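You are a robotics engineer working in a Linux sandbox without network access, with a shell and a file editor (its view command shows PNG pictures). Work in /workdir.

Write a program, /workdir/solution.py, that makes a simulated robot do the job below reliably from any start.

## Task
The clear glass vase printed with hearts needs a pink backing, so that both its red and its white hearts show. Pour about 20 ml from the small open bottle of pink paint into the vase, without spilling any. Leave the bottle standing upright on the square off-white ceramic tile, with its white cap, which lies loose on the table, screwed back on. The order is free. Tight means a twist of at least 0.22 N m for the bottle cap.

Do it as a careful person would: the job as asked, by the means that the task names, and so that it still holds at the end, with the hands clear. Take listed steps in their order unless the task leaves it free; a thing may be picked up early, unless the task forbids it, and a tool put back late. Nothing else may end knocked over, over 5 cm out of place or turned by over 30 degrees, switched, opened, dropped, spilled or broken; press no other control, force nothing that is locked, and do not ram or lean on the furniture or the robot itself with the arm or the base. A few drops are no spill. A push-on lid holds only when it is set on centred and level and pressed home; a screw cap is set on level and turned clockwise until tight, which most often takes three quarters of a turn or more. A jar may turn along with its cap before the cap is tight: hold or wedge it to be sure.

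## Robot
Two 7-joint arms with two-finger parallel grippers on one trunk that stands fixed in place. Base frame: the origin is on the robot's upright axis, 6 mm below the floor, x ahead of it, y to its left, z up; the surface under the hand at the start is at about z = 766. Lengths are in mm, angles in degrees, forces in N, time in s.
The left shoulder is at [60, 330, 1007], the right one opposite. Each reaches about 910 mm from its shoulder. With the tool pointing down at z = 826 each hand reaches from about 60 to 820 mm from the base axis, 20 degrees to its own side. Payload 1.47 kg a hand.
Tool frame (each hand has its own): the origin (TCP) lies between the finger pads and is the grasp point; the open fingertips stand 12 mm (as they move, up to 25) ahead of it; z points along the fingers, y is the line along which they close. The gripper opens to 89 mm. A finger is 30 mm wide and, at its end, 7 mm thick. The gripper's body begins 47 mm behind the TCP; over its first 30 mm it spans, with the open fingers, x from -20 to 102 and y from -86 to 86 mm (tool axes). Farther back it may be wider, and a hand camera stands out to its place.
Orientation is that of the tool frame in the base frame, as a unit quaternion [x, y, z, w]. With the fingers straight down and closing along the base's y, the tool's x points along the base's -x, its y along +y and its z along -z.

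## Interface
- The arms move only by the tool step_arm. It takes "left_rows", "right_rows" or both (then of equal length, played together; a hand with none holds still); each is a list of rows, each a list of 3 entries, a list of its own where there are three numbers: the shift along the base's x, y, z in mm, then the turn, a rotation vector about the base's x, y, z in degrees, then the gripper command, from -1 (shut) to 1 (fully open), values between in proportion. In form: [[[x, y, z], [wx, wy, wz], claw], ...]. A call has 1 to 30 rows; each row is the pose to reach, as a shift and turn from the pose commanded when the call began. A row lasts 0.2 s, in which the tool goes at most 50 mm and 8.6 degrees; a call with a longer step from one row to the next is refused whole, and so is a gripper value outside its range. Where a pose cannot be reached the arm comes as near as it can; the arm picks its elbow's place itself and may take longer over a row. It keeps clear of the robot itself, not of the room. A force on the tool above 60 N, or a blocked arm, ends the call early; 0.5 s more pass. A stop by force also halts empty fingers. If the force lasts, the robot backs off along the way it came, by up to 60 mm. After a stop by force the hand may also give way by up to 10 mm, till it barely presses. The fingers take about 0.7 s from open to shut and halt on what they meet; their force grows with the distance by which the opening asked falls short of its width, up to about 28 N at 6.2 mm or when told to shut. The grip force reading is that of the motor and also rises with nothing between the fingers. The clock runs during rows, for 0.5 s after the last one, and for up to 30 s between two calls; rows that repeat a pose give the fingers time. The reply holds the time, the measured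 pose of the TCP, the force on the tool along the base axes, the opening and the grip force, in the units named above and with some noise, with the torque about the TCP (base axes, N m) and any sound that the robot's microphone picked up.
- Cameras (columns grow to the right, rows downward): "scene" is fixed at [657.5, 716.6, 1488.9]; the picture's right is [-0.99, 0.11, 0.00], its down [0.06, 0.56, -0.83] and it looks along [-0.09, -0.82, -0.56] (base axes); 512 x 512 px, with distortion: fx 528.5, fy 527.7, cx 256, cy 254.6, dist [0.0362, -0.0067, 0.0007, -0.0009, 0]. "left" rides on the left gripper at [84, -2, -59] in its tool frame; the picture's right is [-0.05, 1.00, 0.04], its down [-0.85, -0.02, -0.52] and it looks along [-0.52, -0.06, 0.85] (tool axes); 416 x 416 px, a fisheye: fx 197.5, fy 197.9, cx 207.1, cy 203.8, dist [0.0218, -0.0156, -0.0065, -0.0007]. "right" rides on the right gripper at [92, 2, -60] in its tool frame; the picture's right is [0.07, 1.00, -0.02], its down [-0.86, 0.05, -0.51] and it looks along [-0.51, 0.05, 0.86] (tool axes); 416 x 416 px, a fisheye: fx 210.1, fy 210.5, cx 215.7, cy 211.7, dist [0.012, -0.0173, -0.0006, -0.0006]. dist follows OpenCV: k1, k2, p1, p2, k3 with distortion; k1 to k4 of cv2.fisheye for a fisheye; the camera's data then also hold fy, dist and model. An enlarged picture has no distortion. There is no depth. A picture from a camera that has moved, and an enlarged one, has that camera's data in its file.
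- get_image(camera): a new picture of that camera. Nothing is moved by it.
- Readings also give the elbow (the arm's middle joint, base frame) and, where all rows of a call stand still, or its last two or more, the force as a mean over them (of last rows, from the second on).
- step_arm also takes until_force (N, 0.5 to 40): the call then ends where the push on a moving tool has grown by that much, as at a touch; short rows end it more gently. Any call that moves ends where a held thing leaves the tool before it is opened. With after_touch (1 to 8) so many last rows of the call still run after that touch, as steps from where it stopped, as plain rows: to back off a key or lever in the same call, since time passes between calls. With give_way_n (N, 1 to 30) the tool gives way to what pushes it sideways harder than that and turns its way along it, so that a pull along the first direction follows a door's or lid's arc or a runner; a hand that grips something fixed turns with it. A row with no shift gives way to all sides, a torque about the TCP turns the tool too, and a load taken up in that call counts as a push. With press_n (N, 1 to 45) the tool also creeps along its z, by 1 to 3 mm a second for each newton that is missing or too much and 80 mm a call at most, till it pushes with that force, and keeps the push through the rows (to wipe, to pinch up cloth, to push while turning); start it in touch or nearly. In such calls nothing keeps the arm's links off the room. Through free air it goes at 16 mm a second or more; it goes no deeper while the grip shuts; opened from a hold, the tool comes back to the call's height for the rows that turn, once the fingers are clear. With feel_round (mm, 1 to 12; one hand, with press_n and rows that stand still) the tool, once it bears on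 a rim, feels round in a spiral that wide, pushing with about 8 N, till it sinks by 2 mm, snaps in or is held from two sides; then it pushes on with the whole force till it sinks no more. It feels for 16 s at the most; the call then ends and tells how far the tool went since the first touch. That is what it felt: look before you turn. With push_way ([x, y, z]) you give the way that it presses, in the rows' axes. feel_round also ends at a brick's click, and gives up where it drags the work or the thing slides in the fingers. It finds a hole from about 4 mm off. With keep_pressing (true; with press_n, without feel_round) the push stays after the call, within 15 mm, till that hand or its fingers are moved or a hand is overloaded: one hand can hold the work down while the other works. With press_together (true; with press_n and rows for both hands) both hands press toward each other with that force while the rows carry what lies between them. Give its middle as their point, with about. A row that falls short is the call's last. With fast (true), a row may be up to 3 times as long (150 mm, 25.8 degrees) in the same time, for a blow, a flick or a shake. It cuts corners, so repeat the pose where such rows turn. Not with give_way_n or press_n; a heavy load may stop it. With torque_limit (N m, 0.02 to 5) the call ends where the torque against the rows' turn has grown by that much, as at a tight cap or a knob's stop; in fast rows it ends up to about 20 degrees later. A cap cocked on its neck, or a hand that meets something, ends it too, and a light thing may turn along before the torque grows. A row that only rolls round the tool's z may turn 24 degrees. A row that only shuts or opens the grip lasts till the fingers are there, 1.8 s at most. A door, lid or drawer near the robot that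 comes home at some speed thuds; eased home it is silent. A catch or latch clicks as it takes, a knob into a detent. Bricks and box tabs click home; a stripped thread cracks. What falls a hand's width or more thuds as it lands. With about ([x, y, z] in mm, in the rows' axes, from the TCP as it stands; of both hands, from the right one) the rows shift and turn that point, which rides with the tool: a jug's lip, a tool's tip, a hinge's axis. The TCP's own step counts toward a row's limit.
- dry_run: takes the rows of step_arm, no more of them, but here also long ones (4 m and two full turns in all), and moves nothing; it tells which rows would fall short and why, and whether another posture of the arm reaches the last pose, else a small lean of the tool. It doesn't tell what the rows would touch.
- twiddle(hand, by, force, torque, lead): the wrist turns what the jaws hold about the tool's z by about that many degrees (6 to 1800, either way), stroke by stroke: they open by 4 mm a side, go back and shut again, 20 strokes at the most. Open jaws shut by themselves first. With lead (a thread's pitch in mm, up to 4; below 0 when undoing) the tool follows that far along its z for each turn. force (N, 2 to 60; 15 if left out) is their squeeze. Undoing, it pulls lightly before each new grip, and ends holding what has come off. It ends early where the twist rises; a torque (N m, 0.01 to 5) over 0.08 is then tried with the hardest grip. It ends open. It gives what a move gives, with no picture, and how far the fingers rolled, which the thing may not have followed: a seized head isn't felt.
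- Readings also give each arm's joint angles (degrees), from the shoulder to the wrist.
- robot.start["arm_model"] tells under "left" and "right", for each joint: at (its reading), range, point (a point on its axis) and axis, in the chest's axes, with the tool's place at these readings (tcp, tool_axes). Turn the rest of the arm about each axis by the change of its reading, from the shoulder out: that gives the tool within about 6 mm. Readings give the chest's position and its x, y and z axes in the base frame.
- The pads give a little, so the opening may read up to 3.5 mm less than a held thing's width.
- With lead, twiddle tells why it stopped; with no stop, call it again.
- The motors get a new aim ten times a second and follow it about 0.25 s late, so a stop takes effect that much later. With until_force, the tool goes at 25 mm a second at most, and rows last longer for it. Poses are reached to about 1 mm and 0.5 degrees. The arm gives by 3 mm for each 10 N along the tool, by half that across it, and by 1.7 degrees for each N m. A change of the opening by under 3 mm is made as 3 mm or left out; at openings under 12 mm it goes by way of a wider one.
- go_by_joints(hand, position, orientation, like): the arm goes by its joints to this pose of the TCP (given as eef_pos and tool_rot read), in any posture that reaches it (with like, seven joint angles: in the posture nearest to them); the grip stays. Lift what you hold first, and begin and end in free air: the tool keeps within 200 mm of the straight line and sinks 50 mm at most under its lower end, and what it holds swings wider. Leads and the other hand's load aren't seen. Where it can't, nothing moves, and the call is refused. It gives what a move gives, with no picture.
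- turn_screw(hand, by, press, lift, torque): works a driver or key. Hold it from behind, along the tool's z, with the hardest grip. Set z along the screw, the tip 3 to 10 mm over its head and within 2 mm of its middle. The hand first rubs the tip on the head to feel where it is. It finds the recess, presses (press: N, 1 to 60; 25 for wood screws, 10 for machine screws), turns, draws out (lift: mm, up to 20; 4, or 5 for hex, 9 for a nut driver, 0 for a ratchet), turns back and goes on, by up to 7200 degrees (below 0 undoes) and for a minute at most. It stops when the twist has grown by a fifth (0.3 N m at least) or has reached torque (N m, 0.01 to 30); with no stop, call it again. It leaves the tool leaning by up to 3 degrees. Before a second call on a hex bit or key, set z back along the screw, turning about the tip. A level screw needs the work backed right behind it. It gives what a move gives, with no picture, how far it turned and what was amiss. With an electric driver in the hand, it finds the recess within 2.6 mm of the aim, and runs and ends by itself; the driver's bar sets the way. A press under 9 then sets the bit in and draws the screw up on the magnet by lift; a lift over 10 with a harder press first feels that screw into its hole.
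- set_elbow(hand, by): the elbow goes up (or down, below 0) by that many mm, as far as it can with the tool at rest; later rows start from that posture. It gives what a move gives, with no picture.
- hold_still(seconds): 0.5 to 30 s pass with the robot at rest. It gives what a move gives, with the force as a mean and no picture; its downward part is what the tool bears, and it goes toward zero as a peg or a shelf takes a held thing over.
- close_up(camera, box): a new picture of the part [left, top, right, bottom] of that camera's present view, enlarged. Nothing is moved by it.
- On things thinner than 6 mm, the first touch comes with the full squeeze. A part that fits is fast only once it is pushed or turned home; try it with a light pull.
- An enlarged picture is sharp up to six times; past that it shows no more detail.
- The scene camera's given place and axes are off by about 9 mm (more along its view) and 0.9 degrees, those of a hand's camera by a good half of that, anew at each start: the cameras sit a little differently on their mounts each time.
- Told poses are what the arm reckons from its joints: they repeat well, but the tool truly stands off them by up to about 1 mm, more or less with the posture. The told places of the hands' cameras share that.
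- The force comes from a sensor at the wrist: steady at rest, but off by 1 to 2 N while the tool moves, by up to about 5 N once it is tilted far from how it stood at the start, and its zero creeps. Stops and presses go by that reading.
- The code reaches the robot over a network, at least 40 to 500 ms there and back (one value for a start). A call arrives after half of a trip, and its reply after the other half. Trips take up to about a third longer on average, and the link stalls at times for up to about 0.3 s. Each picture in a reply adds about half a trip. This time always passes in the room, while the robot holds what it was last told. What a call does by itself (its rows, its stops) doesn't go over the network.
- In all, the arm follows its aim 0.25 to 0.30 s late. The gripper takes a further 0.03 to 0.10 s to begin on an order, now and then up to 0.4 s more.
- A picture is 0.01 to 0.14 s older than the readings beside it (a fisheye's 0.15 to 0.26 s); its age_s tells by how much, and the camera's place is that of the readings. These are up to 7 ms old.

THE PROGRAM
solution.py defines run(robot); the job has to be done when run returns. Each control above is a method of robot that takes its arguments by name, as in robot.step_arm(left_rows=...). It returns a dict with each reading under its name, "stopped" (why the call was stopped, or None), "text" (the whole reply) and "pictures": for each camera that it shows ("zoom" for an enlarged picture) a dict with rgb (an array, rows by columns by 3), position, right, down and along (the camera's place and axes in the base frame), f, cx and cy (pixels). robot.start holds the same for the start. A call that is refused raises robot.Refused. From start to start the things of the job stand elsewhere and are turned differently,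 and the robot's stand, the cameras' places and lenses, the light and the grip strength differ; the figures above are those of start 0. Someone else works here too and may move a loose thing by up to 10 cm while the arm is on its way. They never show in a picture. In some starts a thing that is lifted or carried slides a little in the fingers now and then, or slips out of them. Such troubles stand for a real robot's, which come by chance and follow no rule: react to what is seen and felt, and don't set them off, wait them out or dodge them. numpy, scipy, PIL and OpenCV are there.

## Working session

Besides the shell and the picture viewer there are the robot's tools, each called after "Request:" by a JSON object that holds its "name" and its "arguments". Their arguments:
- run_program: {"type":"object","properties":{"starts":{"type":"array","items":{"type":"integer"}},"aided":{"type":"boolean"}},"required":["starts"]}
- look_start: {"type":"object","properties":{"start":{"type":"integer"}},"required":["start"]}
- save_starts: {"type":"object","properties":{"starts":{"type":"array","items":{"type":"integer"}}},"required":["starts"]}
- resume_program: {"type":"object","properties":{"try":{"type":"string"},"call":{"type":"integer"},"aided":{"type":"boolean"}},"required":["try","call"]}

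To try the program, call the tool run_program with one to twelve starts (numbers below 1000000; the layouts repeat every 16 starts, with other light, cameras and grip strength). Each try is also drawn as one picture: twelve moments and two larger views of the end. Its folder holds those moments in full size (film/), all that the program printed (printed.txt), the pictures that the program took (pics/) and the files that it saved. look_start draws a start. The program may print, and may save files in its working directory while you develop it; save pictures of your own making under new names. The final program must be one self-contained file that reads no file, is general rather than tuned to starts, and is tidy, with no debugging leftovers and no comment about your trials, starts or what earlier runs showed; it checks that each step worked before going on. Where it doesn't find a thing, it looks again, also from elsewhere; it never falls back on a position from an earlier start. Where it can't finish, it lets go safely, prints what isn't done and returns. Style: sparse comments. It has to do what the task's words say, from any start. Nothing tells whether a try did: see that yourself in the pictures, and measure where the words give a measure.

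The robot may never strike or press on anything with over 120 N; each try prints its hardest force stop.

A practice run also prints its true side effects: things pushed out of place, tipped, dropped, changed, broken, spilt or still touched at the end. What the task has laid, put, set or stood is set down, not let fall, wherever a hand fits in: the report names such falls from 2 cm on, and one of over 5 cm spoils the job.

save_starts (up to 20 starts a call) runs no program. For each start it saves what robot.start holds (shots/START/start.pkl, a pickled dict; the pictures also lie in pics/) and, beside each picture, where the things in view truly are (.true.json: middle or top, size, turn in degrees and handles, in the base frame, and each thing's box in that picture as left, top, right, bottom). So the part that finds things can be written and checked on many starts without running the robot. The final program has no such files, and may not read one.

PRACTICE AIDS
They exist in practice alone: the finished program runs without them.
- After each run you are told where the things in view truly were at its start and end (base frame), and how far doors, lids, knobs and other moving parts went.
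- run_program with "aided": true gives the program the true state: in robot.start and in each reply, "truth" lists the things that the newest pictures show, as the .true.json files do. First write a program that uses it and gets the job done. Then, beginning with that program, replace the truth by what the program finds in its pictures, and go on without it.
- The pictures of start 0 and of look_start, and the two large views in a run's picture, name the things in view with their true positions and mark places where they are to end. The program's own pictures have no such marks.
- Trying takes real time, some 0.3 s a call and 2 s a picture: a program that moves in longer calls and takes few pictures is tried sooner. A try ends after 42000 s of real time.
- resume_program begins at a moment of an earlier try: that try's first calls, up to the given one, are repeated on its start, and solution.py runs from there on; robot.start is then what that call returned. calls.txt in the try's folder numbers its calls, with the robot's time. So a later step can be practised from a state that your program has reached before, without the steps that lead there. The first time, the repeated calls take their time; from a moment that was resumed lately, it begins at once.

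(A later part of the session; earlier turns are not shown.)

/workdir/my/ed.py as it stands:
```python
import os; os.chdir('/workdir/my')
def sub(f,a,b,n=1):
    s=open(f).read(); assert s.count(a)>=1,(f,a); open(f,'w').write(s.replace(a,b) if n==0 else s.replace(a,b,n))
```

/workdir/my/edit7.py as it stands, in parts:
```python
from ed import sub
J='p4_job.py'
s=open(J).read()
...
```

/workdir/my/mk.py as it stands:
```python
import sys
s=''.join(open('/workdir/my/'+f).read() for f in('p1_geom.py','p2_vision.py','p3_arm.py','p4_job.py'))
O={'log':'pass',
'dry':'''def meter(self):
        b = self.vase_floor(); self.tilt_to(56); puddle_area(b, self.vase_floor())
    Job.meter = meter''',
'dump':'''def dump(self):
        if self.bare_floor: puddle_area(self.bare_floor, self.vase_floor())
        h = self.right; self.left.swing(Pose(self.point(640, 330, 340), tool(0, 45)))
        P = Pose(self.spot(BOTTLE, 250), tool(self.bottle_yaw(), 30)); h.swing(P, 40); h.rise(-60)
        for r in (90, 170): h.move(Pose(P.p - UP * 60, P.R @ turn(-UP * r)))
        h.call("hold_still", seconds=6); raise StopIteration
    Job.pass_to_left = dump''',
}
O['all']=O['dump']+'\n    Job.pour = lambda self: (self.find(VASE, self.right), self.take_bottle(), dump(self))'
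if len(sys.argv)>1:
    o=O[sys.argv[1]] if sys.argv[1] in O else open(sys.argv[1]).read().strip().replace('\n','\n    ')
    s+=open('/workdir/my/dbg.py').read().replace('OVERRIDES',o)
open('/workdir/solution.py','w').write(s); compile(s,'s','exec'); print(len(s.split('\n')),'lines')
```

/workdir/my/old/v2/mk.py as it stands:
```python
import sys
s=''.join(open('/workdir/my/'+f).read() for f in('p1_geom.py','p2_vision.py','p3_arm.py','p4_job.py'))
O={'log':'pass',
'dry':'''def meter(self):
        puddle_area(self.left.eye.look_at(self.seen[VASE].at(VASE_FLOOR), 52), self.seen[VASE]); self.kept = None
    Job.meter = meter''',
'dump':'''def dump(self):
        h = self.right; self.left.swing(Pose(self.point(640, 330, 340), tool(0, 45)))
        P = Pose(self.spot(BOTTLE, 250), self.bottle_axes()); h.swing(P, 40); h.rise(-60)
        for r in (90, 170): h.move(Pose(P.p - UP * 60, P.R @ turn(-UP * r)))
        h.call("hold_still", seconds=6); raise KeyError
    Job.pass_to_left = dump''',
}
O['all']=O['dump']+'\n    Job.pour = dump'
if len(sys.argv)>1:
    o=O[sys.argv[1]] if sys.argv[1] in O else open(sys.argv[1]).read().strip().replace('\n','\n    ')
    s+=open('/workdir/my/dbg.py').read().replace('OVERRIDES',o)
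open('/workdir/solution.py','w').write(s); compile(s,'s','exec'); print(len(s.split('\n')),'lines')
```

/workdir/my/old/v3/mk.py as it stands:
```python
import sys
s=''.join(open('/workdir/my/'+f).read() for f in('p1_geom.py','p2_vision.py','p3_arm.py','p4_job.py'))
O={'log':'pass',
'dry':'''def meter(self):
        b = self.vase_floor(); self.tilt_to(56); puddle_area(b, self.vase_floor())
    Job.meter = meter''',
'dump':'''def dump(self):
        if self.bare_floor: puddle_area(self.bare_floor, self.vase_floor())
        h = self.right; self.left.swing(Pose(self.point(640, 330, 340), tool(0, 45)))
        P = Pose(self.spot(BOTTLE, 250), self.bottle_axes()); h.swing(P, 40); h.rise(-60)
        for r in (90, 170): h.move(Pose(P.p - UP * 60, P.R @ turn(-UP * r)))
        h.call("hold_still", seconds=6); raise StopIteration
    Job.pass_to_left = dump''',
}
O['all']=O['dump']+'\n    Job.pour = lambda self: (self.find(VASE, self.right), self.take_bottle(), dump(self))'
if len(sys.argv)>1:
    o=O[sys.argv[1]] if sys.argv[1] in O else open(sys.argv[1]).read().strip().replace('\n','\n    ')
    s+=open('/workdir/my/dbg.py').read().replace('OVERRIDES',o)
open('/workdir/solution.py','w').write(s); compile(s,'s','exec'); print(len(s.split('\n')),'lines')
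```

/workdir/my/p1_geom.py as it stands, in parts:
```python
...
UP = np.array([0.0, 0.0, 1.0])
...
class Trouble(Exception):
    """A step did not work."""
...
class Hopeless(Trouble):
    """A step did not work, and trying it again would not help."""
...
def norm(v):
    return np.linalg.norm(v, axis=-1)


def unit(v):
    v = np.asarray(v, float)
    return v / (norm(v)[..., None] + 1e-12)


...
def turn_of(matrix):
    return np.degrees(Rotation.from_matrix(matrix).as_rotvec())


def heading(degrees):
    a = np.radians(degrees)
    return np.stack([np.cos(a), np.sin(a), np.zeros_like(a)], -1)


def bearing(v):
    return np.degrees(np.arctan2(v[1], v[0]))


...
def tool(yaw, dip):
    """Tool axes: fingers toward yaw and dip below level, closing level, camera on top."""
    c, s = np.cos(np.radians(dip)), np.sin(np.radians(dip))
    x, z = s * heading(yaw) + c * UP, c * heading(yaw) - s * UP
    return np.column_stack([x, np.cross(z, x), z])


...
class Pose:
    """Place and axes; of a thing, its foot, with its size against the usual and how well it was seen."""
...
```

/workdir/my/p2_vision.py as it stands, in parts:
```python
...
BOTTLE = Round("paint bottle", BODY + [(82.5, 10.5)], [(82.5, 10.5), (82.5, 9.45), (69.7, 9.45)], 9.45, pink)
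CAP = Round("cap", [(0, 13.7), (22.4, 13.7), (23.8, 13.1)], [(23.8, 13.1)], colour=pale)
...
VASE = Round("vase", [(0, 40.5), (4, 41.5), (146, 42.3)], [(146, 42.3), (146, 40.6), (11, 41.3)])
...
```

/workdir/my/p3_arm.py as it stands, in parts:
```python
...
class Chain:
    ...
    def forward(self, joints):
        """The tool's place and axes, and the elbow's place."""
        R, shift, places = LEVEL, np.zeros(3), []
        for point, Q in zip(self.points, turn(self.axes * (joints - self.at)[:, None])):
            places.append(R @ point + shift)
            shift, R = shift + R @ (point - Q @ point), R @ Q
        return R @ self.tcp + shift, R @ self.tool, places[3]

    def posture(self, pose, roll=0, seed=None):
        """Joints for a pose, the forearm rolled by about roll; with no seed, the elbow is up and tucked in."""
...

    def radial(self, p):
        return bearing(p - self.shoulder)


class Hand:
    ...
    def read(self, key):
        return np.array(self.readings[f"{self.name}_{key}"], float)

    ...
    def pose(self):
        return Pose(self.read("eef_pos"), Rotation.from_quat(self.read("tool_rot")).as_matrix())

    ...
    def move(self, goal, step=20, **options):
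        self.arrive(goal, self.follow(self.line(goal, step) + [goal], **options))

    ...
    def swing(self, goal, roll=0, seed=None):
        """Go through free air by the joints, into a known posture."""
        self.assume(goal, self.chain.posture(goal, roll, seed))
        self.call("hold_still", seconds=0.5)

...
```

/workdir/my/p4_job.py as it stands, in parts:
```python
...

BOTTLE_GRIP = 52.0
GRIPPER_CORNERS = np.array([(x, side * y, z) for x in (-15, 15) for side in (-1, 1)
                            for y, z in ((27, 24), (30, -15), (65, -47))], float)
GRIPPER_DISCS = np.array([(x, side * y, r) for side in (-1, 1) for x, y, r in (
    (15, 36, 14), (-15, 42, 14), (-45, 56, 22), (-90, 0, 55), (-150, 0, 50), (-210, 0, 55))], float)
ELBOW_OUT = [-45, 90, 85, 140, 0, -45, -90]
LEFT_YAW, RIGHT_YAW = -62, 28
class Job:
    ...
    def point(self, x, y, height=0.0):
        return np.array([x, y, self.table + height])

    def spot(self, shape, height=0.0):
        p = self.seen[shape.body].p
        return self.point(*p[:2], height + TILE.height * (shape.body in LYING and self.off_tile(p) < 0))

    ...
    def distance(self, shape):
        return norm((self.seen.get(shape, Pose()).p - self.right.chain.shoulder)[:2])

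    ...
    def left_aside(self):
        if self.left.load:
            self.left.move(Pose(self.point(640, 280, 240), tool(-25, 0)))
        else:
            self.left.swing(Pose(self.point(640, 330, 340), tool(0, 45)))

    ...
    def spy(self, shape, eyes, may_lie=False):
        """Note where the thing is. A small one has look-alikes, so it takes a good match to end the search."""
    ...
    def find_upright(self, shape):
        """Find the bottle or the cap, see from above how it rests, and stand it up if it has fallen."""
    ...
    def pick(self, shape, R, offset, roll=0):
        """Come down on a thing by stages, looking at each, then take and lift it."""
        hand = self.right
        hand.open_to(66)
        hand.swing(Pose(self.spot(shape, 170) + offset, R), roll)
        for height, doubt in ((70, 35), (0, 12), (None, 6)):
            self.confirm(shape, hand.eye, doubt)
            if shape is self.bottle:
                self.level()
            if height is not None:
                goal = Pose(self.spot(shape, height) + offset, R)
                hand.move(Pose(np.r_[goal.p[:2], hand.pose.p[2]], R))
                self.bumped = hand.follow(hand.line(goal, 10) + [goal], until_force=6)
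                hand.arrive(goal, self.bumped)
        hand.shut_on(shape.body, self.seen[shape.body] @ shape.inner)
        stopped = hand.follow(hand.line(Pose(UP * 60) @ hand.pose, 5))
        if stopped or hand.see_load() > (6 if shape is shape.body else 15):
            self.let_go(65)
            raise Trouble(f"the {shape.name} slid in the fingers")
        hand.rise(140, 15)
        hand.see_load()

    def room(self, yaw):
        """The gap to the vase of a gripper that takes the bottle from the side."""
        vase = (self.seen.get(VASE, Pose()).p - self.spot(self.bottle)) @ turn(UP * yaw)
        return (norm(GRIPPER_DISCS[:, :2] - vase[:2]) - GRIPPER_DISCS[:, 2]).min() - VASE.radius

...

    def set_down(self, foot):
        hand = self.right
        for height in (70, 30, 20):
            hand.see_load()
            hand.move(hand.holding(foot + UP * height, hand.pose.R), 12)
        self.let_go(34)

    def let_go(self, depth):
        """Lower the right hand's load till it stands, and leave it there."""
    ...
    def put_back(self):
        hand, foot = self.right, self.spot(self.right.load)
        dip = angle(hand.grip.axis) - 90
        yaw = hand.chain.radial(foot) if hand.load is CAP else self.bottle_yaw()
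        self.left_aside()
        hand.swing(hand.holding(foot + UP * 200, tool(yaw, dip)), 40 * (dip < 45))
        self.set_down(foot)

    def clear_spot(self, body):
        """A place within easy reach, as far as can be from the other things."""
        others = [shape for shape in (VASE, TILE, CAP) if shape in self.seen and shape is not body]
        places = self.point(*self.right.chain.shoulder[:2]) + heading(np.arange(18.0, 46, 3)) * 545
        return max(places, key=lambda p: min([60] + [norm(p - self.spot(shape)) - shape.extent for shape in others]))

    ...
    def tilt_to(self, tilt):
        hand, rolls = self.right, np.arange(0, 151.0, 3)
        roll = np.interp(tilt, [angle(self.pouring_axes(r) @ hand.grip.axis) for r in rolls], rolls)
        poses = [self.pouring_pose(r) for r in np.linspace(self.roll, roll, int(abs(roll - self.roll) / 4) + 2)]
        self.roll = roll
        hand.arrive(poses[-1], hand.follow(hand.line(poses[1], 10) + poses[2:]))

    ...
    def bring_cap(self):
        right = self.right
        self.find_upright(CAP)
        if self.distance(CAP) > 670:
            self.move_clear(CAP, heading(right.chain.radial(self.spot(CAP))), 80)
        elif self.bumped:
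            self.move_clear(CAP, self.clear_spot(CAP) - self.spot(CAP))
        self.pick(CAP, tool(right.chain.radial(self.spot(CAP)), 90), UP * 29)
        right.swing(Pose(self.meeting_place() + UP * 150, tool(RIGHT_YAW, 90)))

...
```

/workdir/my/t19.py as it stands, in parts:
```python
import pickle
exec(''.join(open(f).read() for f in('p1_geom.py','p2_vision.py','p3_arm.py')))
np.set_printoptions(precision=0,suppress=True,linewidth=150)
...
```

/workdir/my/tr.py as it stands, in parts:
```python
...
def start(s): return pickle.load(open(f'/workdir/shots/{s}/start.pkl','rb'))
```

View /workdir/my/a.png

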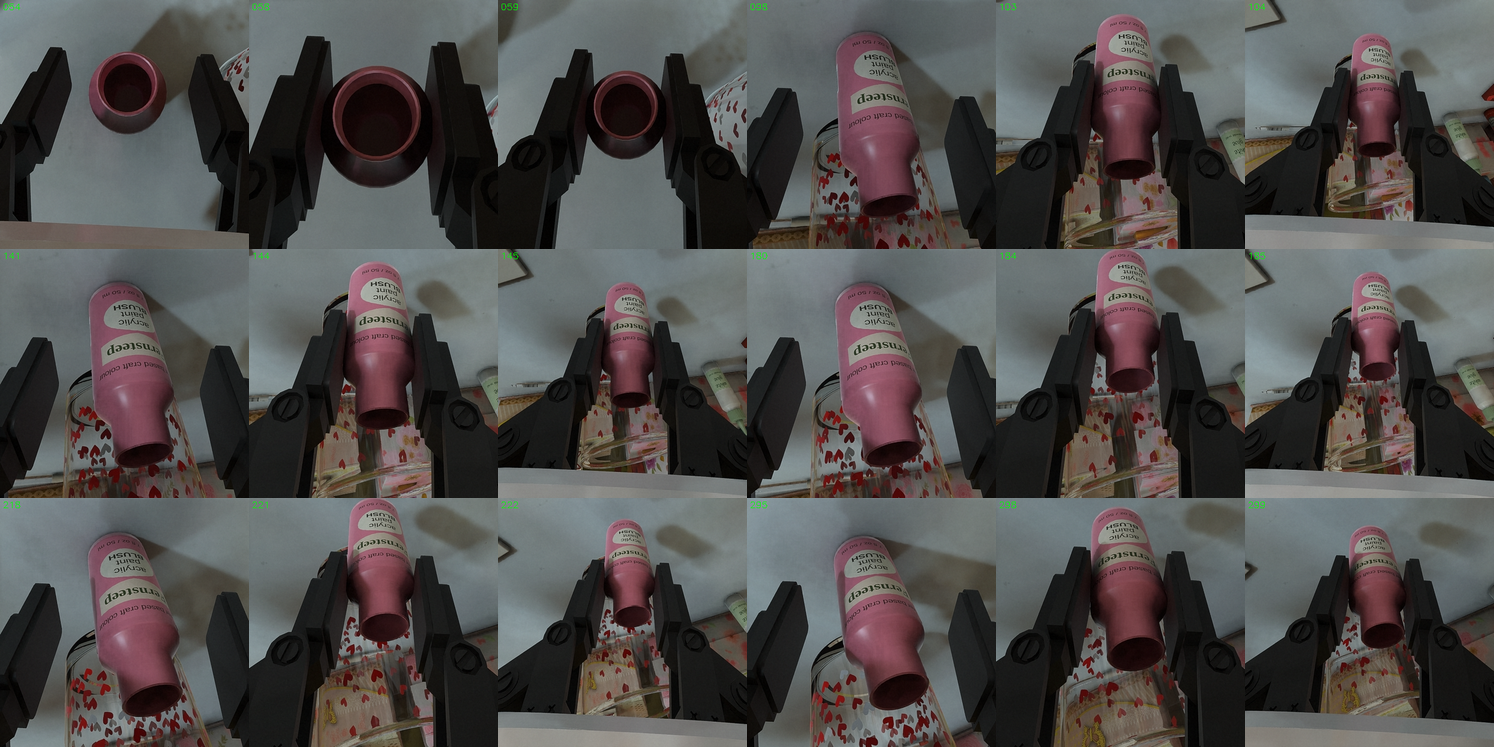

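```bash
cd /workdir/my && python - <<'E'
from ed import sub
s=open('p4_job.py').read()
sub('p4_job.py',s[s.index('GRIPPER_DISCS ='):s.index('ELBOW_OUT =')],'''OPEN_GRIPPER = np.array([(x, y, z) for z, back, front, side in (
    (18, -13, 13, 44), (0, -15, 15, 47), (-25, -15, 15, 55), (-47, -20, 20, 78), (-77, -20, 20, 78),
    (-47, 40, 102, 25), (-90, 40, 102, 25), *((z, -42, 42, 52) for z in range(-100, -300, -35)))
    for x in np.linspace(back, front, 3) for y in np.linspace(-side, side, 7)])
''')
s=open('p4_job.py').read()
sub('p4_job.py',s[s.index('    def room('):s.index('    def set_down(')],'''    def room(self, p, R):
        """The gap between the vase and the open gripper at this place."""
        points = OPEN_GRIPPER @ R.T + p - self.seen.get(VASE, Pose()).p
        return np.maximum(norm(points[:, :2]) - VASE.radius, points[:, 2] - VASE.height).min()

    def side_room(self, yaw):
        return self.room(self.spot(self.bottle, BOTTLE_GRIP), tool(yaw, 30))

    def bottle_yaw(self):
        best = self.right.chain.radial(self.spot(self.bottle)) - 12
        return best + max(np.arange(-20, 29, 4), key=lambda off: min(self.side_room(best + off), 18) - 0.1 * abs(off))

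    def take_bottle(self):
        self.find_upright(self.bottle)
        self.spy(VASE, [self.right.eye])
        if self.side_room(self.bottle_yaw()) < (22 if self.bumped else 8):
            self.move_clear(self.bottle, self.spot(self.bottle) - self.spot(VASE))
        elif self.bumped:
            self.move_clear(self.bottle, self.clear_spot(self.bottle) - self.spot(self.bottle))
        yaw, toward_tips = self.bottle_yaw(), np.clip(self.distance(VASE) - 880, 3, 12)
        self.pick(self.bottle, tool(yaw, 30), UP * BOTTLE_GRIP - heading(yaw) * toward_tips, 40)

    def steep_grasp(self, shape, free_side):
        """Axes and offset within reach and clear of the vase; best from above, the camera on the free side."""
        def merit(grasp):
            R, offset = grasp
            unlike = norm(turn_of(R @ tool(bearing(free_side), 100).T))
            return min(self.room(self.spot(shape) + offset, R), 20) - 0.04 * unlike - 12 * max(R[1, 2], 0)

        axes = [tool(bearing(free_side) + yaw, dip) for yaw in range(0, 360, 15) for dip in (100, 85, 70, 55, 45)]
        grasps = [(R, UP * 0.6 * shape.height - R[:, 2] * 17 + unit(free_side) * 4) for R in axes]
        for R, offset in sorted(grasps, key=merit, reverse=True):
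            if self.right.chain.reaches(Pose(self.spot(shape, HOVER) + offset, R)):
                return R, offset
        raise Hopeless(f"the {shape.name} is out of reach")

    def move_clear(self, shape, free_side):
        """Lift a thing out of an awkward place, and stand it where there is room."""
        self.pick(shape, *self.steep_grasp(shape, free_side))
        self.seen[shape] = Pose(self.clear_spot(shape))
        self.put_back()

''')
sub('p4_job.py','hand.swing(Pose(self.spot(shape, 170) + offset, R), roll)','hand.swing(Pose(self.spot(shape, HOVER) + offset, R), roll)')
sub('p4_job.py','BOTTLE_GRIP = 52.0\n','BOTTLE_GRIP, HOVER = 52.0, 170.0\n')
sub('p4_job.py','heading(right.chain.radial(self.spot(CAP))), 80)','heading(right.chain.radial(self.spot(CAP))))')
sub('p3_arm.py','''    def radial(self, p):''','''    def reaches(self, pose):
        farther = Pose(pose.p + heading(self.radial(pose.p)) * 15, pose.R)
        p, R, _ = self.forward(self.posture(farther))
        return norm(p - farther.p) < 1 and norm(turn_of(R @ pose.R.T)) < 0.2

    def radial(self, p):''')
E
cat > t20.py <<'E'
import pickle,json,glob,time
def load(d):
    G={}; exec(''.join(open(d+f).read() for f in('p1_geom.py','p2_vision.py','p3_arm.py','p4_job.py')),G); return G
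import numpy as np
np.set_printoptions(precision=0,suppress=True,linewidth=170)
N,O=load(''),load('old/v6/')
class R: start=pickle.load(open('/workdir/shots/1/start.pkl','rb'))
def job(G,b,v):
    j=G['Job'](R); j.table=756; j.seen={G['BOTTLE']:G['Pose'](j.point(*b)),G['VASE']:G['Pose'](j.point(*v))}; return j
L=[]
for s in range(16):
    T=json.load(open(glob.glob(f'/workdir/shots/{s}/pics/*scene*.true.json')[0])); T=T if isinstance(T,list) else T.get('things',T)
    D={t['name']:np.array(t['centre'][:2]) for t in T if not (t['name'] in ('bottle cap','paint bottle') and t['centre'][0]>940)}
    L.append((D['paint bottle'],D['heart print vase']))
if __name__=='__main__':
  for s,(b,v) in enumerate(L):
    n,o=job(N,b,v),job(O,b,v); print(s,b,v,'old %.0f %.0f new %.0f %.0f'%(o.bottle_yaw(),o.room(o.bottle_yaw()),n.bottle_yaw(),n.side_room(n.bottle_yaw())))
  for b in ((720,-83),(794,-160),(600,-230)):
    for d in (70,97):
      for a in range(0,360,45):
        v=np.array(b)+N['heading'](float(a+7))[:2]*d; n=job(N,b,v); r=n.side_room(n.bottle_yaw()); t=time.time(); x=''
        if r<8:
            Rr,off=n.steep_grasp(N['BOTTLE'],np.r_[b-v,0]); p=n.spot(N['BOTTLE'])+off; ch=n.right.chain; j=ch.posture(N['Pose'](p+[0,0,170],Rr))
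            x='yaw %4.0f dip %3.0f room %3.0f'%(N['bearing'](np.cross([0,0,1],Rr[:,1])),np.degrees(np.arctan2(-Rr[2,2],Rr[2,0])),n.room(p,Rr)),j,ch.forward(j)[2],'%.1fs'%(time.time()-t)
        print(b,d,a+7,'side %.0f'%r,*x)
E
python t20.py
```

```text
0 [ 648. -239.] [ 894. -250.] old -3 177 new -3 182
1 [720. -84.] [ 816. -155.] old 8 28 new 8 32
2 [ 522. -279.] [ 909. -197.] old -6 315 new -6 321
3 [ 625. -165.] [805. -98.] old 4 114 new 4 120
4 [ 794. -160.] [ 903. -166.] old 1 42 new 1 45
5 [ 611. -249.] [ 897. -347.] old -4 224 new -4 230
6 [665. -43.] [812.  54.] old 13 96 new 13 102
7 [ 575. -222.] [681. -49.] old -0 108 new -0 112
8 [ 689. -251.] [ 851. -256.] old -5 93 new -5 98
9 [715.  37.] [902. -82.] old 17 129 new 17 132
10 [ 767. -179.] [658. -31.] old 0 48 new 0 35
11 [ 678. -253.] [728.  27.] old -5 174 new -5 171
12 [537.  11.] [894.  32.] old 24 276 new 24 281
13 [ 655. -160.] [ 821. -106.] old 4 98 new 4 105
14 [ 641. -275.] [ 861. -295.] old -7 152 new -7 157
15 [ 704. -290.] [ 865. -349.] old -8 97 new -8 104
(720, -83) 70 7 side 6 yaw -173 dip 100 room  19 [  23.   41.   -2.   57.   -1.   72. -166.] [ 274. -243. 1194.] 0.1s
(720, -83) 70 52 side 3 yaw -128 dip 100 room  19 [ 15.  43.   6.  53.   1.  75. 147.] [ 289. -262. 1185.] 0.1s
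(720, -83) 70 97 side -20 yaw   97 dip  45 room  21 [ -8.  53.  30.  51.  22.  78. -91.] [ 322. -341. 1148.] 0.4s
(720, -83) 70 142 side -30 yaw   97 dip  45 room   1 [ -8.  54.  32.  49.  20.  78. -90.] [ 325. -341. 1142.] 1.3s
(720, -83) 70 187 side -29 yaw   -8 dip  70 room -15 [ 33.  35. -14.  72.  -2.  57.  32.] [ 241. -226. 1219.] 1.6s
(720, -83) 70 232 side -31 yaw  -53 dip  45 room -13 [ 58.  56. -49.  56.  -6.  72.  83.] [ 232. -129. 1142.] 2.0s
(720, -83) 70 277 side -20 yaw  -53 dip  45 room  12 [ 59.  56. -50.  57.  -6.  71.  83.] [ 229. -127. 1145.] 0.5s
(720, -83) 70 322 side -2 yaw  157 dip 100 room  16 [  27.   46.   -8.   48.   -1.   79. -135.] [ 284. -224. 1171.] 0.2s
(720, -83) 97 7 side 33
(720, -83) 97 52 side 19
(720, -83) 97 97 side 7 yaw -128 dip 100 room  21 [ 15.  44.   6.  52.   1.  76. 147.] [ 292. -261. 1180.] 0.4s
(720, -83) 97 142 side -26 yaw   97 dip  45 room  22 [ -8.  54.  32.  49.  20.  78. -90.] [ 325. -341. 1142.] 1.3s
(720, -83) 97 187 side -30 yaw   -8 dip  70 room  -1 [ 33.  35. -14.  72.  -2.  57.  32.] [ 241. -226. 1219.] 2.1s
(720, -83) 97 232 side -30 yaw  -53 dip  45 room  14 [ 58.  56. -49.  56.  -6.  72.  83.] [ 232. -129. 1142.] 1.1s
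(720, -83) 97 277 side 7 yaw  -38 dip  45 room  22 [ 69.  47. -56.  79.  -5.  50.  71.] [ 185. -126. 1184.] 0.6s
(720, -83) 97 322 side 19
(794, -160) 70 7 side 6 yaw   -8 dip  45 room  19 [ 45.  34. -36.  93.  -2.  17.  31.] [ 223. -210. 1225.] 0.3s
(794, -160) 70 52 side 0 yaw   37 dip  45 room  19 [-10.  32.  24.  91.  23.  21. -49.] [ 256. -341. 1230.] 0.2s
(794, -160) 70 97 side -20 yaw   67 dip  45 room  12 [ -6.  44.  13.  64.  38.  57. -81.] [ 300. -342. 1182.] 0.7s
(794, -160) 70 142 side -30 yaw   -8 dip  70 room -16 [19. 47. -9. 51. -1. 64. 23.] [ 299. -254. 1167.] 1.8s
(794, -160) 70 187 side -30 yaw   -8 dip  70 room -15 [20. 48. -9. 49. -1. 64. 23.] [ 301. -253. 1164.] 1.5s
(794, -160) 70 232 side -30 yaw   37 dip  70 room -15 [  6.  48.  10.  49.   1.  65. -26.] [ 311. -295. 1163.] 2.3s
(794, -160) 70 277 side -20 yaw  -38 dip  45 room   1 [ 52.  51. -48.  69.  -5.  47.  64.] [ 245. -159. 1166.] 1.1s
(794, -160) 70 322 side 2 yaw  -38 dip  45 room  21 [ 52.  50. -49.  71.  -5.  47.  64.] [ 242. -158. 1169.] 0.2s
(794, -160) 97 7 side 32
(794, -160) 97 52 side 19
(794, -160) 97 97 side 7 yaw   52 dip  45 room  22 [ -8.  36.  19.  80.  35.  38. -70.] [ 273. -341. 1214.] 0.9s
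(794, -160) 97 142 side -30 yaw   67 dip  45 room  14 [ -6.  45.  13.  63.  37.  57. -81.] [ 303. -342. 1179.] 1.7s
(794, -160) 97 187 side -30 yaw   -8 dip  70 room  -1 [20. 48. -9. 49. -1. 64. 23.] [ 301. -253. 1164.] 2.1s
(794, -160) 97 232 side -30 yaw   37 dip  70 room  -1 [  6.  48.  10.  49.   1.  65. -26.] [ 311. -295. 1163.] 2.2s
(794, -160) 97 277 side 7 yaw  -38 dip  45 room  22 [ 52.  51. -48.  69.  -5.  47.  64.] [ 245. -159. 1166.] 0.6s
(794, -160) 97 322 side 19
(600, -230) 70 7 side 6 yaw -173 dip 100 room  19 [   1.    6.   10.  109.   -2.   56. -175.] [ 140. -319. 1293.] 0.1s
(600, -230) 70 52 side -1 yaw -128 dip 100 room  19 [ -2.   8.  10. 105.   6.  60. 133.] [ 152. -324. 1290.] 0.1s
(600, -230) 70 97 side -19 yaw  -83 dip 100 room  19 [-8. 15. 16. 95.  6. 71. 88.] [ 185. -333. 1277.] 0.1s
(600, -230) 70 142 side -30 yaw  -38 dip 100 room  19 [-2. 22. 11. 84.  3. 82. 46.] [ 218. -324. 1259.] 0.1s
(600, -230) 70 187 side -32 yaw    7 dip 100 room  19 [10. 25.  1. 78.  0. 87.  3.] [ 230. -300. 1249.] 0.0s
(600, -230) 70 232 side -30 yaw   52 dip 100 room  19 [ 21.  23.  -9.  82.  -3.  83. -39.] [ 214. -280. 1257.] 0.1s
(600, -230) 70 277 side -19 yaw   97 dip 100 room  19 [ 29.  16. -16.  93.  -6.  72. -82.] [ 181. -280. 1274.] 0.1s
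(600, -230) 70 322 side 3 yaw  142 dip 100 room  19 [  25.    9.  -11.  104.   -7.   61. -126.] [ 151. -299. 1288.] 0.1s
(600, -230) 97 7 side 32
(600, -230) 97 52 side 20
(600, -230) 97 97 side 7 yaw  -83 dip 100 room  38 [-8. 15. 16. 95.  6. 71. 88.] [ 185. -333. 1277.] 0.1s
(600, -230) 97 142 side -31 yaw  -38 dip 100 room  38 [-2. 22. 11. 84.  3. 82. 46.] [ 218. -324. 1259.] 0.1s
(600, -230) 97 187 side -30 yaw    7 dip 100 room  38 [10. 25.  1. 78.  0. 87.  3.] [ 230. -300. 1249.] 0.0s
(600, -230) 97 232 side -27 yaw   52 dip 100 room  38 [ 21.  23.  -9.  82.  -3.  83. -39.] [ 214. -280. 1257.] 0.1s
(600, -230) 97 277 side 7 yaw   97 dip 100 room  38 [ 29.  16. -16.  93.  -6.  72. -82.] [ 181. -280. 1274.] 0.1s
(600, -230) 97 322 side 18
```

```bash
cd /workdir/my && python - <<'E'
from ed import sub
s=open('p4_job.py').read()
sub('p4_job.py',s[s.index('    def steep_grasp('):s.index('    def move_clear(')],'''    def steep_grasp(self, shape, free_side):
        """Axes and offset within reach and clear of the vase; best from above, the camera on the free side."""
        chain, spot, yaw = self.right.chain, self.spot(shape), bearing(free_side)

        def merit(grasp):
            R, offset = grasp
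            wrist_out = max(chain.shoulder[1] + 70 - (spot - 290 * R[:, 2])[1], 0)
            return min(self.room(spot + offset, R), 20) - 0.04 * norm(turn_of(R @ tool(yaw, 100).T)) - 0.3 * wrist_out

        axes = [tool(yaw + off, dip) for off in range(0, 360, 15) for dip in range(100, 44, -11)]
        grasps = [(R, UP * 0.6 * shape.height - R[:, 2] * 17 + heading(yaw) * 4) for R in axes]
        for R, offset in sorted(grasps, key=merit, reverse=True):
            if chain.reaches(Pose(spot + offset + UP * 215, R)):
                return R, offset
        raise Hopeless(f"the {shape.name} is out of reach")

''')
sub('p4_job.py','self.spot(shape, HOVER) + offset, R), roll)','self.spot(shape, 170) + offset, R), roll)')
sub('p4_job.py','BOTTLE_GRIP, HOVER = 52.0, 170.0\n','BOTTLE_GRIP = 52.0\n')
s=open('p3_arm.py').read()
sub('p3_arm.py',s[s.index('    def reaches('):s.index('    def radial(')],'''    def reaches(self, pose):
        farther = Pose(pose.p + heading(self.radial(pose.p)) * 8, pose.R)
        p, R, _ = self.forward(self.posture(farther))
        return norm(p - farther.p) < 1 and norm(turn_of(R @ pose.R.T)) < 0.2

''')
E
cat > t21.py <<'E'
from t20 import *
rng=np.random.default_rng(0); n_all=0
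for s,(b0,v0) in enumerate(L):
    T=json.load(open(glob.glob(f'/workdir/shots/{s}/pics/*scene*.true.json')[0])); T=T if isinstance(T,list) else T.get('things',T)
    pl=[t for t in T if t['name']=='string art plaque']; pl=pl[0]['centre'][:2] if pl else None
    for k in range(24):
        m=N['heading'](rng.uniform(0,360))[:2]*rng.uniform(50,100); b,v=(b0+m,v0) if k%2 else (b0,v0+m)
        if np.linalg.norm(b-v)<66: continue
        n=job(N,b,v); r=n.side_room(n.bottle_yaw()); n_all+=1
        if r<8:
            try: Rr,off=n.steep_grasp(N['BOTTLE'],np.r_[b-v,0])
            except N['Hopeless']: print(s,b,v,'HOPELESS',int(n.distance(N['BOTTLE']))); continue
            p=n.spot(N['BOTTLE'])+off
            print(s,b,v,'side %3.0f yaw %4.0f dip %3.0f room %3.0f'%(r,N['bearing'](np.cross([0,0,1],Rr[:,1])),np.degrees(np.arctan2(-Rr[2,2],Rr[2,0])),n.room(p,Rr)),'wrist',(p-290*Rr[:,2])[:2],pl)
print(n_all)
n=job(N,(700,0),(900,-300))
for d in (680,720,760,800,840,870):
    n.seen[N['CAP']]=N['Pose'](n.point(60,-330)+N['heading'](30.)*d)
    try: Rr,off=n.steep_grasp(N['CAP'],N['heading'](30.)); print(d,int(N['bearing'](np.cross([0,0,1],Rr[:,1]))),int(np.degrees(np.arctan2(-Rr[2,2],Rr[2,0]))))
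    except N['Hopeless']: print(d,'hopeless')
E
python t21.py
```

```text
1 [720. -84.] [791. -75.] side   7 yaw -173 dip 100 room  20 wrist [663. -91.] [589.0, -412.0]
1 [720. -84.] [ 779. -114.] side  -0 yaw  -26 dip  45 room  18 wrist [522.  14.] [589.0, -412.0]
4 [ 842. -136.] [ 903. -166.] side   3 yaw  -26 dip  45 room  20 wrist [643. -39.] [663.0, -343.0]
8 [ 780. -261.] [ 851. -256.] side   6 yaw  -11 dip  45 room  20 wrist [ 563. -218.] None
10 [ 732. -124.] [658. -31.] side   2 yaw   53 dip  56 room  23 wrist [ 632. -265.] [594.0, -411.0]
10 [ 767. -179.] [736. -90.] side   4 yaw   49 dip  67 room  13 wrist [ 689. -273.] [594.0, -411.0]
10 [ 767. -179.] [ 699. -103.] side -20 yaw  -33 dip  67 room  -5 wrist [ 669. -116.] [594.0, -411.0]
10 [768. -82.] [658. -31.] side -15 yaw   80 dip  45 room  34 wrist [ 734. -298.] [594.0, -411.0]
367
680 29 78
720 29 78
760 29 67
800 29 56
840 29 45
870 hopeless
```

```bash
cd /workdir/my && python - <<'E'
from ed import sub
sub('p4_job.py','''            wrist_out = max(chain.shoulder[1] + 70 - (spot - 290 * R[:, 2])[1], 0)
            return min(self.room(spot + offset, R), 20) - 0.04 * norm(turn_of(R @ tool(yaw, 100).T)) - 0.3 * wrist_out
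''','''            clear = np.interp(self.room(spot + offset, R), [-40, 8, 20], [-130, 8, 20])
            wrist_out = max(chain.shoulder[1] + 70 - (spot - 290 * R[:, 2])[1], 0)
            return clear - 0.3 * wrist_out - 0.04 * norm(turn_of(R @ tool(yaw, 100).T))
''')
E
python t21.py | head -9
cat > x5.py <<'E'
forced = {'bottle': abs(robot.start['right_eef_pos'][0] - X209) > 0.05, 'cap': True}
def meter(self): self.tilt_to(56)
if forced['bottle']: Job.meter = meter
_take, _pick = Job.take_bottle, Job.pick
def take(self):
    if forced['bottle']:
        forced['bottle'] = False; self.find_upright(self.bottle); self.spy(VASE, [self.right.eye])
        self.move_clear(self.bottle, self.spot(self.bottle) - self.spot(VASE))
    _take(self)
Job.take_bottle = take
def pick(self, shape, R, offset, roll=0):
    print('pick', shape.name, int(bearing(np.cross(UP, R[:, 1]))), int(np.degrees(np.arctan2(-R[2, 2], R[2, 0]))))
    _pick(self, shape, R, offset, roll); h = self.right
    if shape is CAP and forced['cap'] and 'first' in forced:
        forced['cap'] = False; P = forced['first']; self.left_aside()
        h.swing(Pose(P + UP * 200, tool(h.chain.radial(P), 66)), 0); h.move(Pose(P + UP * 50, tool(h.chain.radial(P), 78)), 10); self.let_go(40)
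        raise Trouble('test: cap put far away')
    if shape is BOTTLE and self.distance(BOTTLE) > 700 and self.side_room(self.bottle_yaw()) > 34: forced.setdefault('first', self.spot(BOTTLE))
Job.pick = pick
E
grep -o '"position": [^]]*]' ../runs/030_start209/pics/000_right.json
```

```text
1 [720. -84.] [791. -75.] side   7 yaw -173 dip 100 room  20 wrist [663. -91.] [589.0, -412.0]
1 [720. -84.] [ 779. -114.] side  -0 yaw  -26 dip  45 room  18 wrist [522.  14.] [589.0, -412.0]
4 [ 842. -136.] [ 903. -166.] side   3 yaw  -26 dip  45 room  20 wrist [643. -39.] [663.0, -343.0]
8 [ 780. -261.] [ 851. -256.] side   6 yaw  -11 dip  45 room  20 wrist [ 563. -218.] None
10 [ 732. -124.] [658. -31.] side   2 yaw   53 dip  56 room  23 wrist [ 632. -265.] [594.0, -411.0]
10 [ 767. -179.] [736. -90.] side   4 yaw   49 dip  67 room  13 wrist [ 689. -273.] [594.0, -411.0]
10 [ 767. -179.] [ 699. -103.] side -20 yaw   72 dip  56 room  21 wrist [ 716. -345.] [594.0, -411.0]
10 [768. -82.] [658. -31.] side -15 yaw   80 dip  45 room  34 wrist [ 734. -298.] [594.0, -411.0]
367
"position": [249.7, -202.0, 1198.0]
```

Request:
{"name": "save_starts", "arguments": {"starts": [209]}}

```text
shots/209: start.pkl, pics/000_scene.true.json, pics/000_right.true.json, pics/000_left.true.json
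```

```bash
cd /workdir/my && X=$(python -c "import pickle;print(pickle.load(open('/workdir/shots/209/start.pkl','rb'))['right_eef_pos'][0])") && sed -i "s/X209/$X/" x5.py && python mk.py x5.py
```

```text
1210 lines
```

Request:
{"name": "run_program", "arguments": {"starts": [209,4,10,9], "aided": true}}

```text
start 209: the program ran to its end; ended at 318 s after 201 calls; force stops 0; side effects: none; picture: runs/032_start209/film.png
truly, at the start (base frame, mm): paint bottle middle [720.0, -83.0, 797.0], turned 165.0 degrees; heart print vase middle [816.0, -154.0, 829.0], turned 35.0 degrees; ceramic tile middle [542.0, -43.0, 759.0], turned 108.0 degrees; bottle cap middle [443.0, -193.0, 768.0], turned -114.0 degrees; string art plaque middle [589.0, -412.0, 919.0], turned 171.0 degrees
truly, at the end (base frame, mm): paint bottle middle [543.0, -38.0, 803.0], turned 169.0 degrees; heart print vase middle [816.0, -154.0, 829.0], turned 35.0 degrees; ceramic tile middle [542.0, -43.0, 759.0], turned 108.0 degrees; bottle cap middle [543.0, -38.0, 845.0], turned 159.0 degrees; teaspoon middle [637.0, 237.0, 763.0], turned 0.0 degrees; white paper sheet middle [658.0, 377.0, 756.0], its own corners [[517.0, 483.0, 756.0], [519.0, 267.0, 756.0], [798.0, 270.0, 756.0], [796.0, 486.0, 756.0]], 100% lying open; gem bowl middle [757.0, 138.0, 795.0], turned -136.0 degrees; sponge middle [600.0, 554.0, 772.0]; paint dish middle [866.0, 263.0, 769.0], turned -141.0 degrees; LED tea light middle [878.0, 178.0, 773.0], turned -76.0 degrees; white paper strip middle [368.0, 504.0, 756.0], its own corners [[321.0, 648.0, 756.0], [290.0, 374.0, 756.0], [415.0, 360.0, 756.0], [445.0, 634.0, 756.0]], 100% lying open; string art plaque middle [589.0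, -412.0, 919.0], turned 171.0 degrees; butterfly box flap middle [616.0, -369.0, 812.0], turned to -0.0 degrees (shut 0.0, open 95.0); paint brush middle [646.0, -337.0, 760.0], turned -11.0 degrees; LED tea light middle [885.0, 86.0, 773.0], turned -69.0 degrees; flat back gem middle [802.0, 520.0, 763.0], turned -49.0 degrees
truly, parts that move: butterfly box flap turns from 0 (shut) to 95 (open) degrees: -0 at the start, -0 to -0 on the way, -0 at the end; butterfly box lid turns from 0 (shut) to 115 (open) degrees: -0 at the start, -0 to -0 on the way, -0 at the end; rose print box flap turns from 0 (shut) to 95 (open) degrees: 0 at the start, 0 to 0 on the way, 0 at the end; bead case lid turns from 0 (shut) to 130 (open) degrees: -0 at the start, -0 to -0 on the way, -0 at the end; rose print box lid turns from 0 (shut) to 115 (open) degrees: -0 at the start, -0 to -0 on the way, -0 at the end
pick paint bottle 8 29
 88 114.5 puddle 12.4 kept 24.0 tilt 85.7 []
 93 121.0 puddle 22.2 kept 20.0 tilt 87.6 [29.3]
 98 127.5 puddle 32.0 kept 16.0 tilt 90.3 [29.3 29.5]
103 134.4 puddle 39.2 kept 12.0 tilt 94.2 [29.3 29.5 29.8]
108 141.2 puddle 45.0 kept 9.4 tilt 96.2 [29.3 29.5 29.8 28.9]
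pick cap 19 90
160 264.0 twiddle {'fingers rolled': 450.0} [575.8, -58.0, 1059.0]
Done.
real 999 clock 317.5 calls 201

start 4: the program ran to its end; ended at 487 s after 269 calls; force stops 0; side effects: none; picture: runs/032_start4/film.png
truly, at the start (base frame, mm): paint bottle middle [794.0, -160.0, 795.0], turned -93.0 degrees; heart print vase middle [903.0, -166.0, 826.0], turned 160.0 degrees; ceramic tile middle [549.0, 164.0, 757.0], turned 7.0 degrees; bottle cap middle [487.0, -102.0, 766.0], turned -56.0 degrees; string art plaque middle [663.0, -343.0, 915.0], turned 177.0 degrees
truly, at the end (base frame, mm): paint bottle middle [551.0, 168.0, 801.0], turned -20.0 degrees; heart print vase middle [937.0, -85.0, 826.0], turned 160.0 degrees; ceramic tile middle [549.0, 164.0, 757.0], turned 7.0 degrees; bottle cap middle [551.0, 168.0, 843.0], turned -144.0 degrees; white paper sheet middle [665.0, 468.0, 754.0], its own corners [[516.0, 563.0, 754.0], [536.0, 348.0, 754.0], [814.0, 373.0, 754.0], [794.0, 588.0, 754.0]], 100% lying open; teaspoon middle [643.0, 326.0, 761.0], turned 1.0 degrees; sponge middle [593.0, 641.0, 770.0]; gem bowl middle [753.0, 217.0, 793.0], turned -58.0 degrees; white paper strip middle [366.0, 572.0, 754.0], its own corners [[307.0, 711.0, 754.0], [299.0, 436.0, 754.0], [424.0, 432.0, 754.0], [432.0, 707.0, 754.0]], 100% lying open; flat back gem middle [777.0, 640.0, 760.0], turned 140.0 degrees; flat back gem middle [797.0, 622.0, 760.0], turned -45.0 degrees; flat back gem middle [783.0, 665.0, 760.0], turned 103.0 degrees; gem tray middle [803.0, 649.0, 760.0], turned -88.0 degrees; flat back gem middle [804.0, 655.0, 760.0], turned 177.0 degrees; flat back gem middle [825.0, 632.0, 760.0],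 turned -8.0 degrees; paint dish middle [889.0, 392.0, 767.0], turned -32.0 degrees
truly, parts that move: butterfly box flap turns from 0 (shut) to 95 (open) degrees: -0 at the start, -0 to -0 on the way, -0 at the end; butterfly box lid turns from 0 (shut) to 115 (open) degrees: -0 at the start, -0 to -0 on the way, -0 at the end; bead case lid turns from 0 (shut) to 130 (open) degrees: -0 at the start, -0 to -0 on the way, -0 at the end; rose print box flap turns from 0 (shut) to 95 (open) degrees: 0 at the start, 0 to 0 on the way, 0 at the end; rose print box lid turns from 0 (shut) to 115 (open) degrees: -0 at the start, -0 to -0 on the way, -0 at the end
pick paint bottle -48 45
pick paint bottle 6 29
pick cap 28 90
Trouble: the right arm stopped short: out of reach.
pick cap 13 67
pick cap 17 90
229 380.7 FEEL [-2.3, 0.0, -7.2]
230 427.2 twiddle {'fingers rolled': 457.0} [574.8, -59.3, 1047.4]
Done.
real 732 clock 486.1 calls 269

start 10: the program ran to its end; ended at 329 s after 188 calls; force stops 0; side effects: none; picture: runs/032_start10/film.png
truly, at the start (base frame, mm): paint bottle middle [767.0, -179.0, 804.0], turned 29.0 degrees; heart print vase middle [658.0, -31.0, 835.0], turned -115.0 degrees; ceramic tile middle [506.0, -10.0, 765.0], turned 92.0 degrees; string art plaque middle [594.0, -411.0, 924.0], turned 173.0 degrees; bottle cap middle [442.0, -180.0, 774.0], turned -78.0 degrees
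truly, at the end (base frame, mm): paint bottle middle [508.0, -5.0, 810.0], turned 51.0 degrees; heart print vase middle [658.0, -31.0, 835.0], turned -115.0 degrees; ceramic tile middle [506.0, -10.0, 765.0], turned 92.0 degrees; bottle cap middle [508.0, -5.0, 851.0], turned -172.0 degrees; teaspoon middle [634.0, 245.0, 769.0], turned 2.0 degrees; white paper sheet middle [651.0, 385.0, 762.0], its own corners [[506.0, 487.0, 762.0], [516.0, 271.0, 762.0], [795.0, 283.0, 762.0], [785.0, 499.0, 762.0]], 100% lying open; gem bowl middle [735.0, 159.0, 801.0], turned -76.0 degrees; white paper strip middle [357.0, 503.0, 762.0], its own corners [[305.0, 645.0, 762.0], [284.0, 370.0, 762.0], [408.0, 361.0, 762.0], [430.0, 635.0, 762.0]], 100% lying open; sponge middle [535.0, 590.0, 778.0]; paint dish middle [863.0, 295.0, 776.0], turned -79.0 degrees; LED tea light middle [888.0, 212.0, 780.0], turned -74.0 degrees; LED tea light middle [834.0, 71.0, 780.0], turned -112.0 degrees; large wooden heart middle [860.0, 413.0, 765.0], turned -33.0 degrees; butterfly box flap middle [619.0, -367.0, 818.0], turned to -0.0 degrees (shut 0.0, open 95.0); string art plaque middle [594.0, -411.0, 924.0], turned 173.0 degrees; paint brush middle [659.0, -328.0, 766.0], turned -2.0 degrees
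truly, parts that move: butterfly box flap turns from 0 (shut) to 95 (open) degrees: -0 at the start, -0 to -0 on the way, -0 at the end; butterfly box lid turns from 0 (shut) to 115 (open) degrees: -0 at the start, -0 to -0 on the way, -0 at the end; bead case lid turns from 0 (shut) to 130 (open) degrees: -0 at the start, -0 to -0 on the way, -0 at the end; rose print box flap turns from 0 (shut) to 95 (open) degrees: 0 at the start, 0 to 0 on the way, 0 at the end; rose print box lid turns from 0 (shut) to 115 (open) degrees: -0 at the start, -0 to -0 on the way, -0 at the end
pick paint bottle -38 67
Trouble: the paint bottle slipped out of the right hand.
pick paint bottle 0 29
pick cap 21 90
148 228.8 FEEL [0.7, -2.1, -8.1]
149 271.7 twiddle {'fingers rolled': 451.0} [575.9, -60.8, 1055.5]
Done.
real 494 clock 328.2 calls 188

start 9: the program ran to its end; ended at 434 s after 259 calls; force stops 0; side effects: none; picture: runs/032_start9/film.png
truly, at the start (base frame, mm): paint bottle middle [715.0, 37.0, 811.0], turned -62.0 degrees; heart print vase middle [902.0, -82.0, 842.0], turned 86.0 degrees; ceramic tile middle [523.0, 122.0, 773.0], turned -80.0 degrees; bottle cap middle [502.0, -98.0, 782.0], turned -44.0 degrees; string art plaque middle [679.0, -291.0, 923.0], turned 180.0 degrees
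truly, at the end (base frame, mm): paint bottle middle [529.0, 121.0, 817.0], turned -103.0 degrees; heart print vase middle [902.0, -82.0, 842.0], turned 86.0 degrees; ceramic tile middle [523.0, 122.0, 773.0], turned -80.0 degrees; bottle cap middle [529.0, 121.0, 859.0], turned -116.0 degrees; white paper sheet middle [621.0, 499.0, 770.0], its own corners [[465.0, 582.0, 770.0], [502.0, 369.0, 770.0], [777.0, 416.0, 770.0], [740.0, 629.0, 770.0]], 100% lying open; teaspoon middle [578.0, 353.0, 777.0], turned 3.0 degrees; sponge middle [536.0, 665.0, 786.0]; white paper strip middle [315.0, 578.0, 770.0], its own corners [[245.0, 712.0, 770.0], [259.0, 438.0, 770.0], [384.0, 444.0, 770.0], [370.0, 719.0, 770.0]], 100% lying open; flat back gem middle [719.0, 679.0, 777.0], turned 145.0 degrees; flat back gem middle [740.0, 663.0, 777.0], turned -40.0 degrees; gem bowl middle [781.0, 265.0, 809.0], turned -77.0 degrees; flat back gem middle [723.0, 705.0, 777.0], turned 108.0 degrees; gem tray middle [744.0, 690.0, 776.0], turned -83.0 degrees; flat back gem middle [745.0, 696.0, 777.0], turned -178.0 degrees; flat back gem middle [767.0, 676.0, 777.0], turned -3.0 degrees; flat back gem middle [747.0, 717.0, 777.0], turned 71.0 degrees
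truly, parts that move: butterfly box flap turns from 0 (shut) to 95 (open) degrees: -0 at the start, -0 to -0 on the way, -0 at the end; butterfly box lid turns from 0 (shut) to 115 (open) degrees: -0 at the start, -0 to -0 on the way, -0 at the end; bead case lid turns from 0 (shut) to 130 (open) degrees: -0 at the start, -0 to -0 on the way, -0 at the end; rose print box flap turns from 0 (shut) to 95 (open) degrees: 0 at the start, 0 to 0 on the way, 0 at the end; rose print box lid turns from 0 (shut) to 115 (open) degrees: -0 at the start, -0 to -0 on the way, -0 at the end
pick paint bottle 87 45
pick paint bottle 5 29
pick cap 27 90
Trouble: the right arm stopped short: out of reach.
pick cap 29 67
pick cap 17 90
220 381.2 twiddle {'fingers rolled': 459.0} [573.8, -59.6, 1070.2]
Done.
real 692 clock 432.7 calls 259
```

```bash
cd /workdir && sed -n '/move_clear/,/back_off/p' runs/032_start10/log.txt | head -22 | cut -c1-190; echo; grep -B9 -m1 back_off runs/032_start4/log.txt | cut -c1-190; cd my && python mk.py log
```

```text
 42  43.3 > move_clear
 42  43.3 > pick
 46  58.0 fit paint bottle confirm measure [ 767.8 -178.3  762. ] tilt 0.0 size 1.007 match 0.99 err [ 0.8  0.7 -0.2] 0
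 46  58.0 > level
 46  58.0 table 764.2 size 1.000 [762.0, 845.0]
 49  65.3 fit paint bottle confirm measure [ 767.4 -178.7  764.2] tilt 0.0 size 0.999 match 0.97 err [0.4 0.3 1.6] 0
 49  65.3 > level
 49  65.3 table 763.9 size 1.001 [762.0, 845.0]
 52  71.5 fit paint bottle confirm measure [ 767.  -178.4  763.9] tilt 0.0 size 0.993 match 0.86 err [-0.   0.6  1.1] 0
 52  71.5 > level
 52  71.5 table 762.9 size 1.003 [762.0, 845.0]
 54  77.0 STOP step_arm stopped in row 12 (right hand): the held thing left the tool; the commanded pose is now th [764.0, -177.5, 880.9] 0.0 88.8
 54  77.0 > back_off

141 227.1 fit cap find_upright measure [ 485.4 -102.2  753.2] tilt 0.0 size 1.016 match 0.98 err [-1.6 -0.2 -0.6] 0
142 227.1 fit cap find_upright sees_into [ 485.6 -102.2  753.2] tilt 0.0 size 1.016 match 0.99 err [-1.4 -0.2 -0.6] 0
142 227.1 > pick
146 233.1 fit cap confirm measure [ 485.7 -102.2  753.2] tilt 0.0 size 1.009 match 1.00 err [-1.3 -0.2 -0.7] 0
149 240.3 fit cap confirm measure [ 486.4 -102.5  753.2] tilt 0.0 size 1.005 match 0.95 err [-0.6 -0.5 -0.7] 0
152 246.3 fit cap confirm measure [ 486.  -103.   753.2] tilt 0.0 size 1.007 match 0.93 err [-1.  -1.  -0.7] 0
155 252.2 fit cap g see_load [ 486.6 -103.   813.9] tilt 0.3 size 1.000 match 0.93 err [-0.5 -0.1 -0.1] 0
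157 255.7 fit cap g see_load [ 487.  -103.   953.6] tilt 0.5 size 1.000 match 0.86 err [-0.  -0.1 -0.4] 0
162 268.2 STOP step_arm stopped in row 13 (right hand): the force on the tool changed by as much as was asked; the [793.7, -159.9, 783.9] 26.8 32.5
165 274.4 > back_off
1192 lines
```

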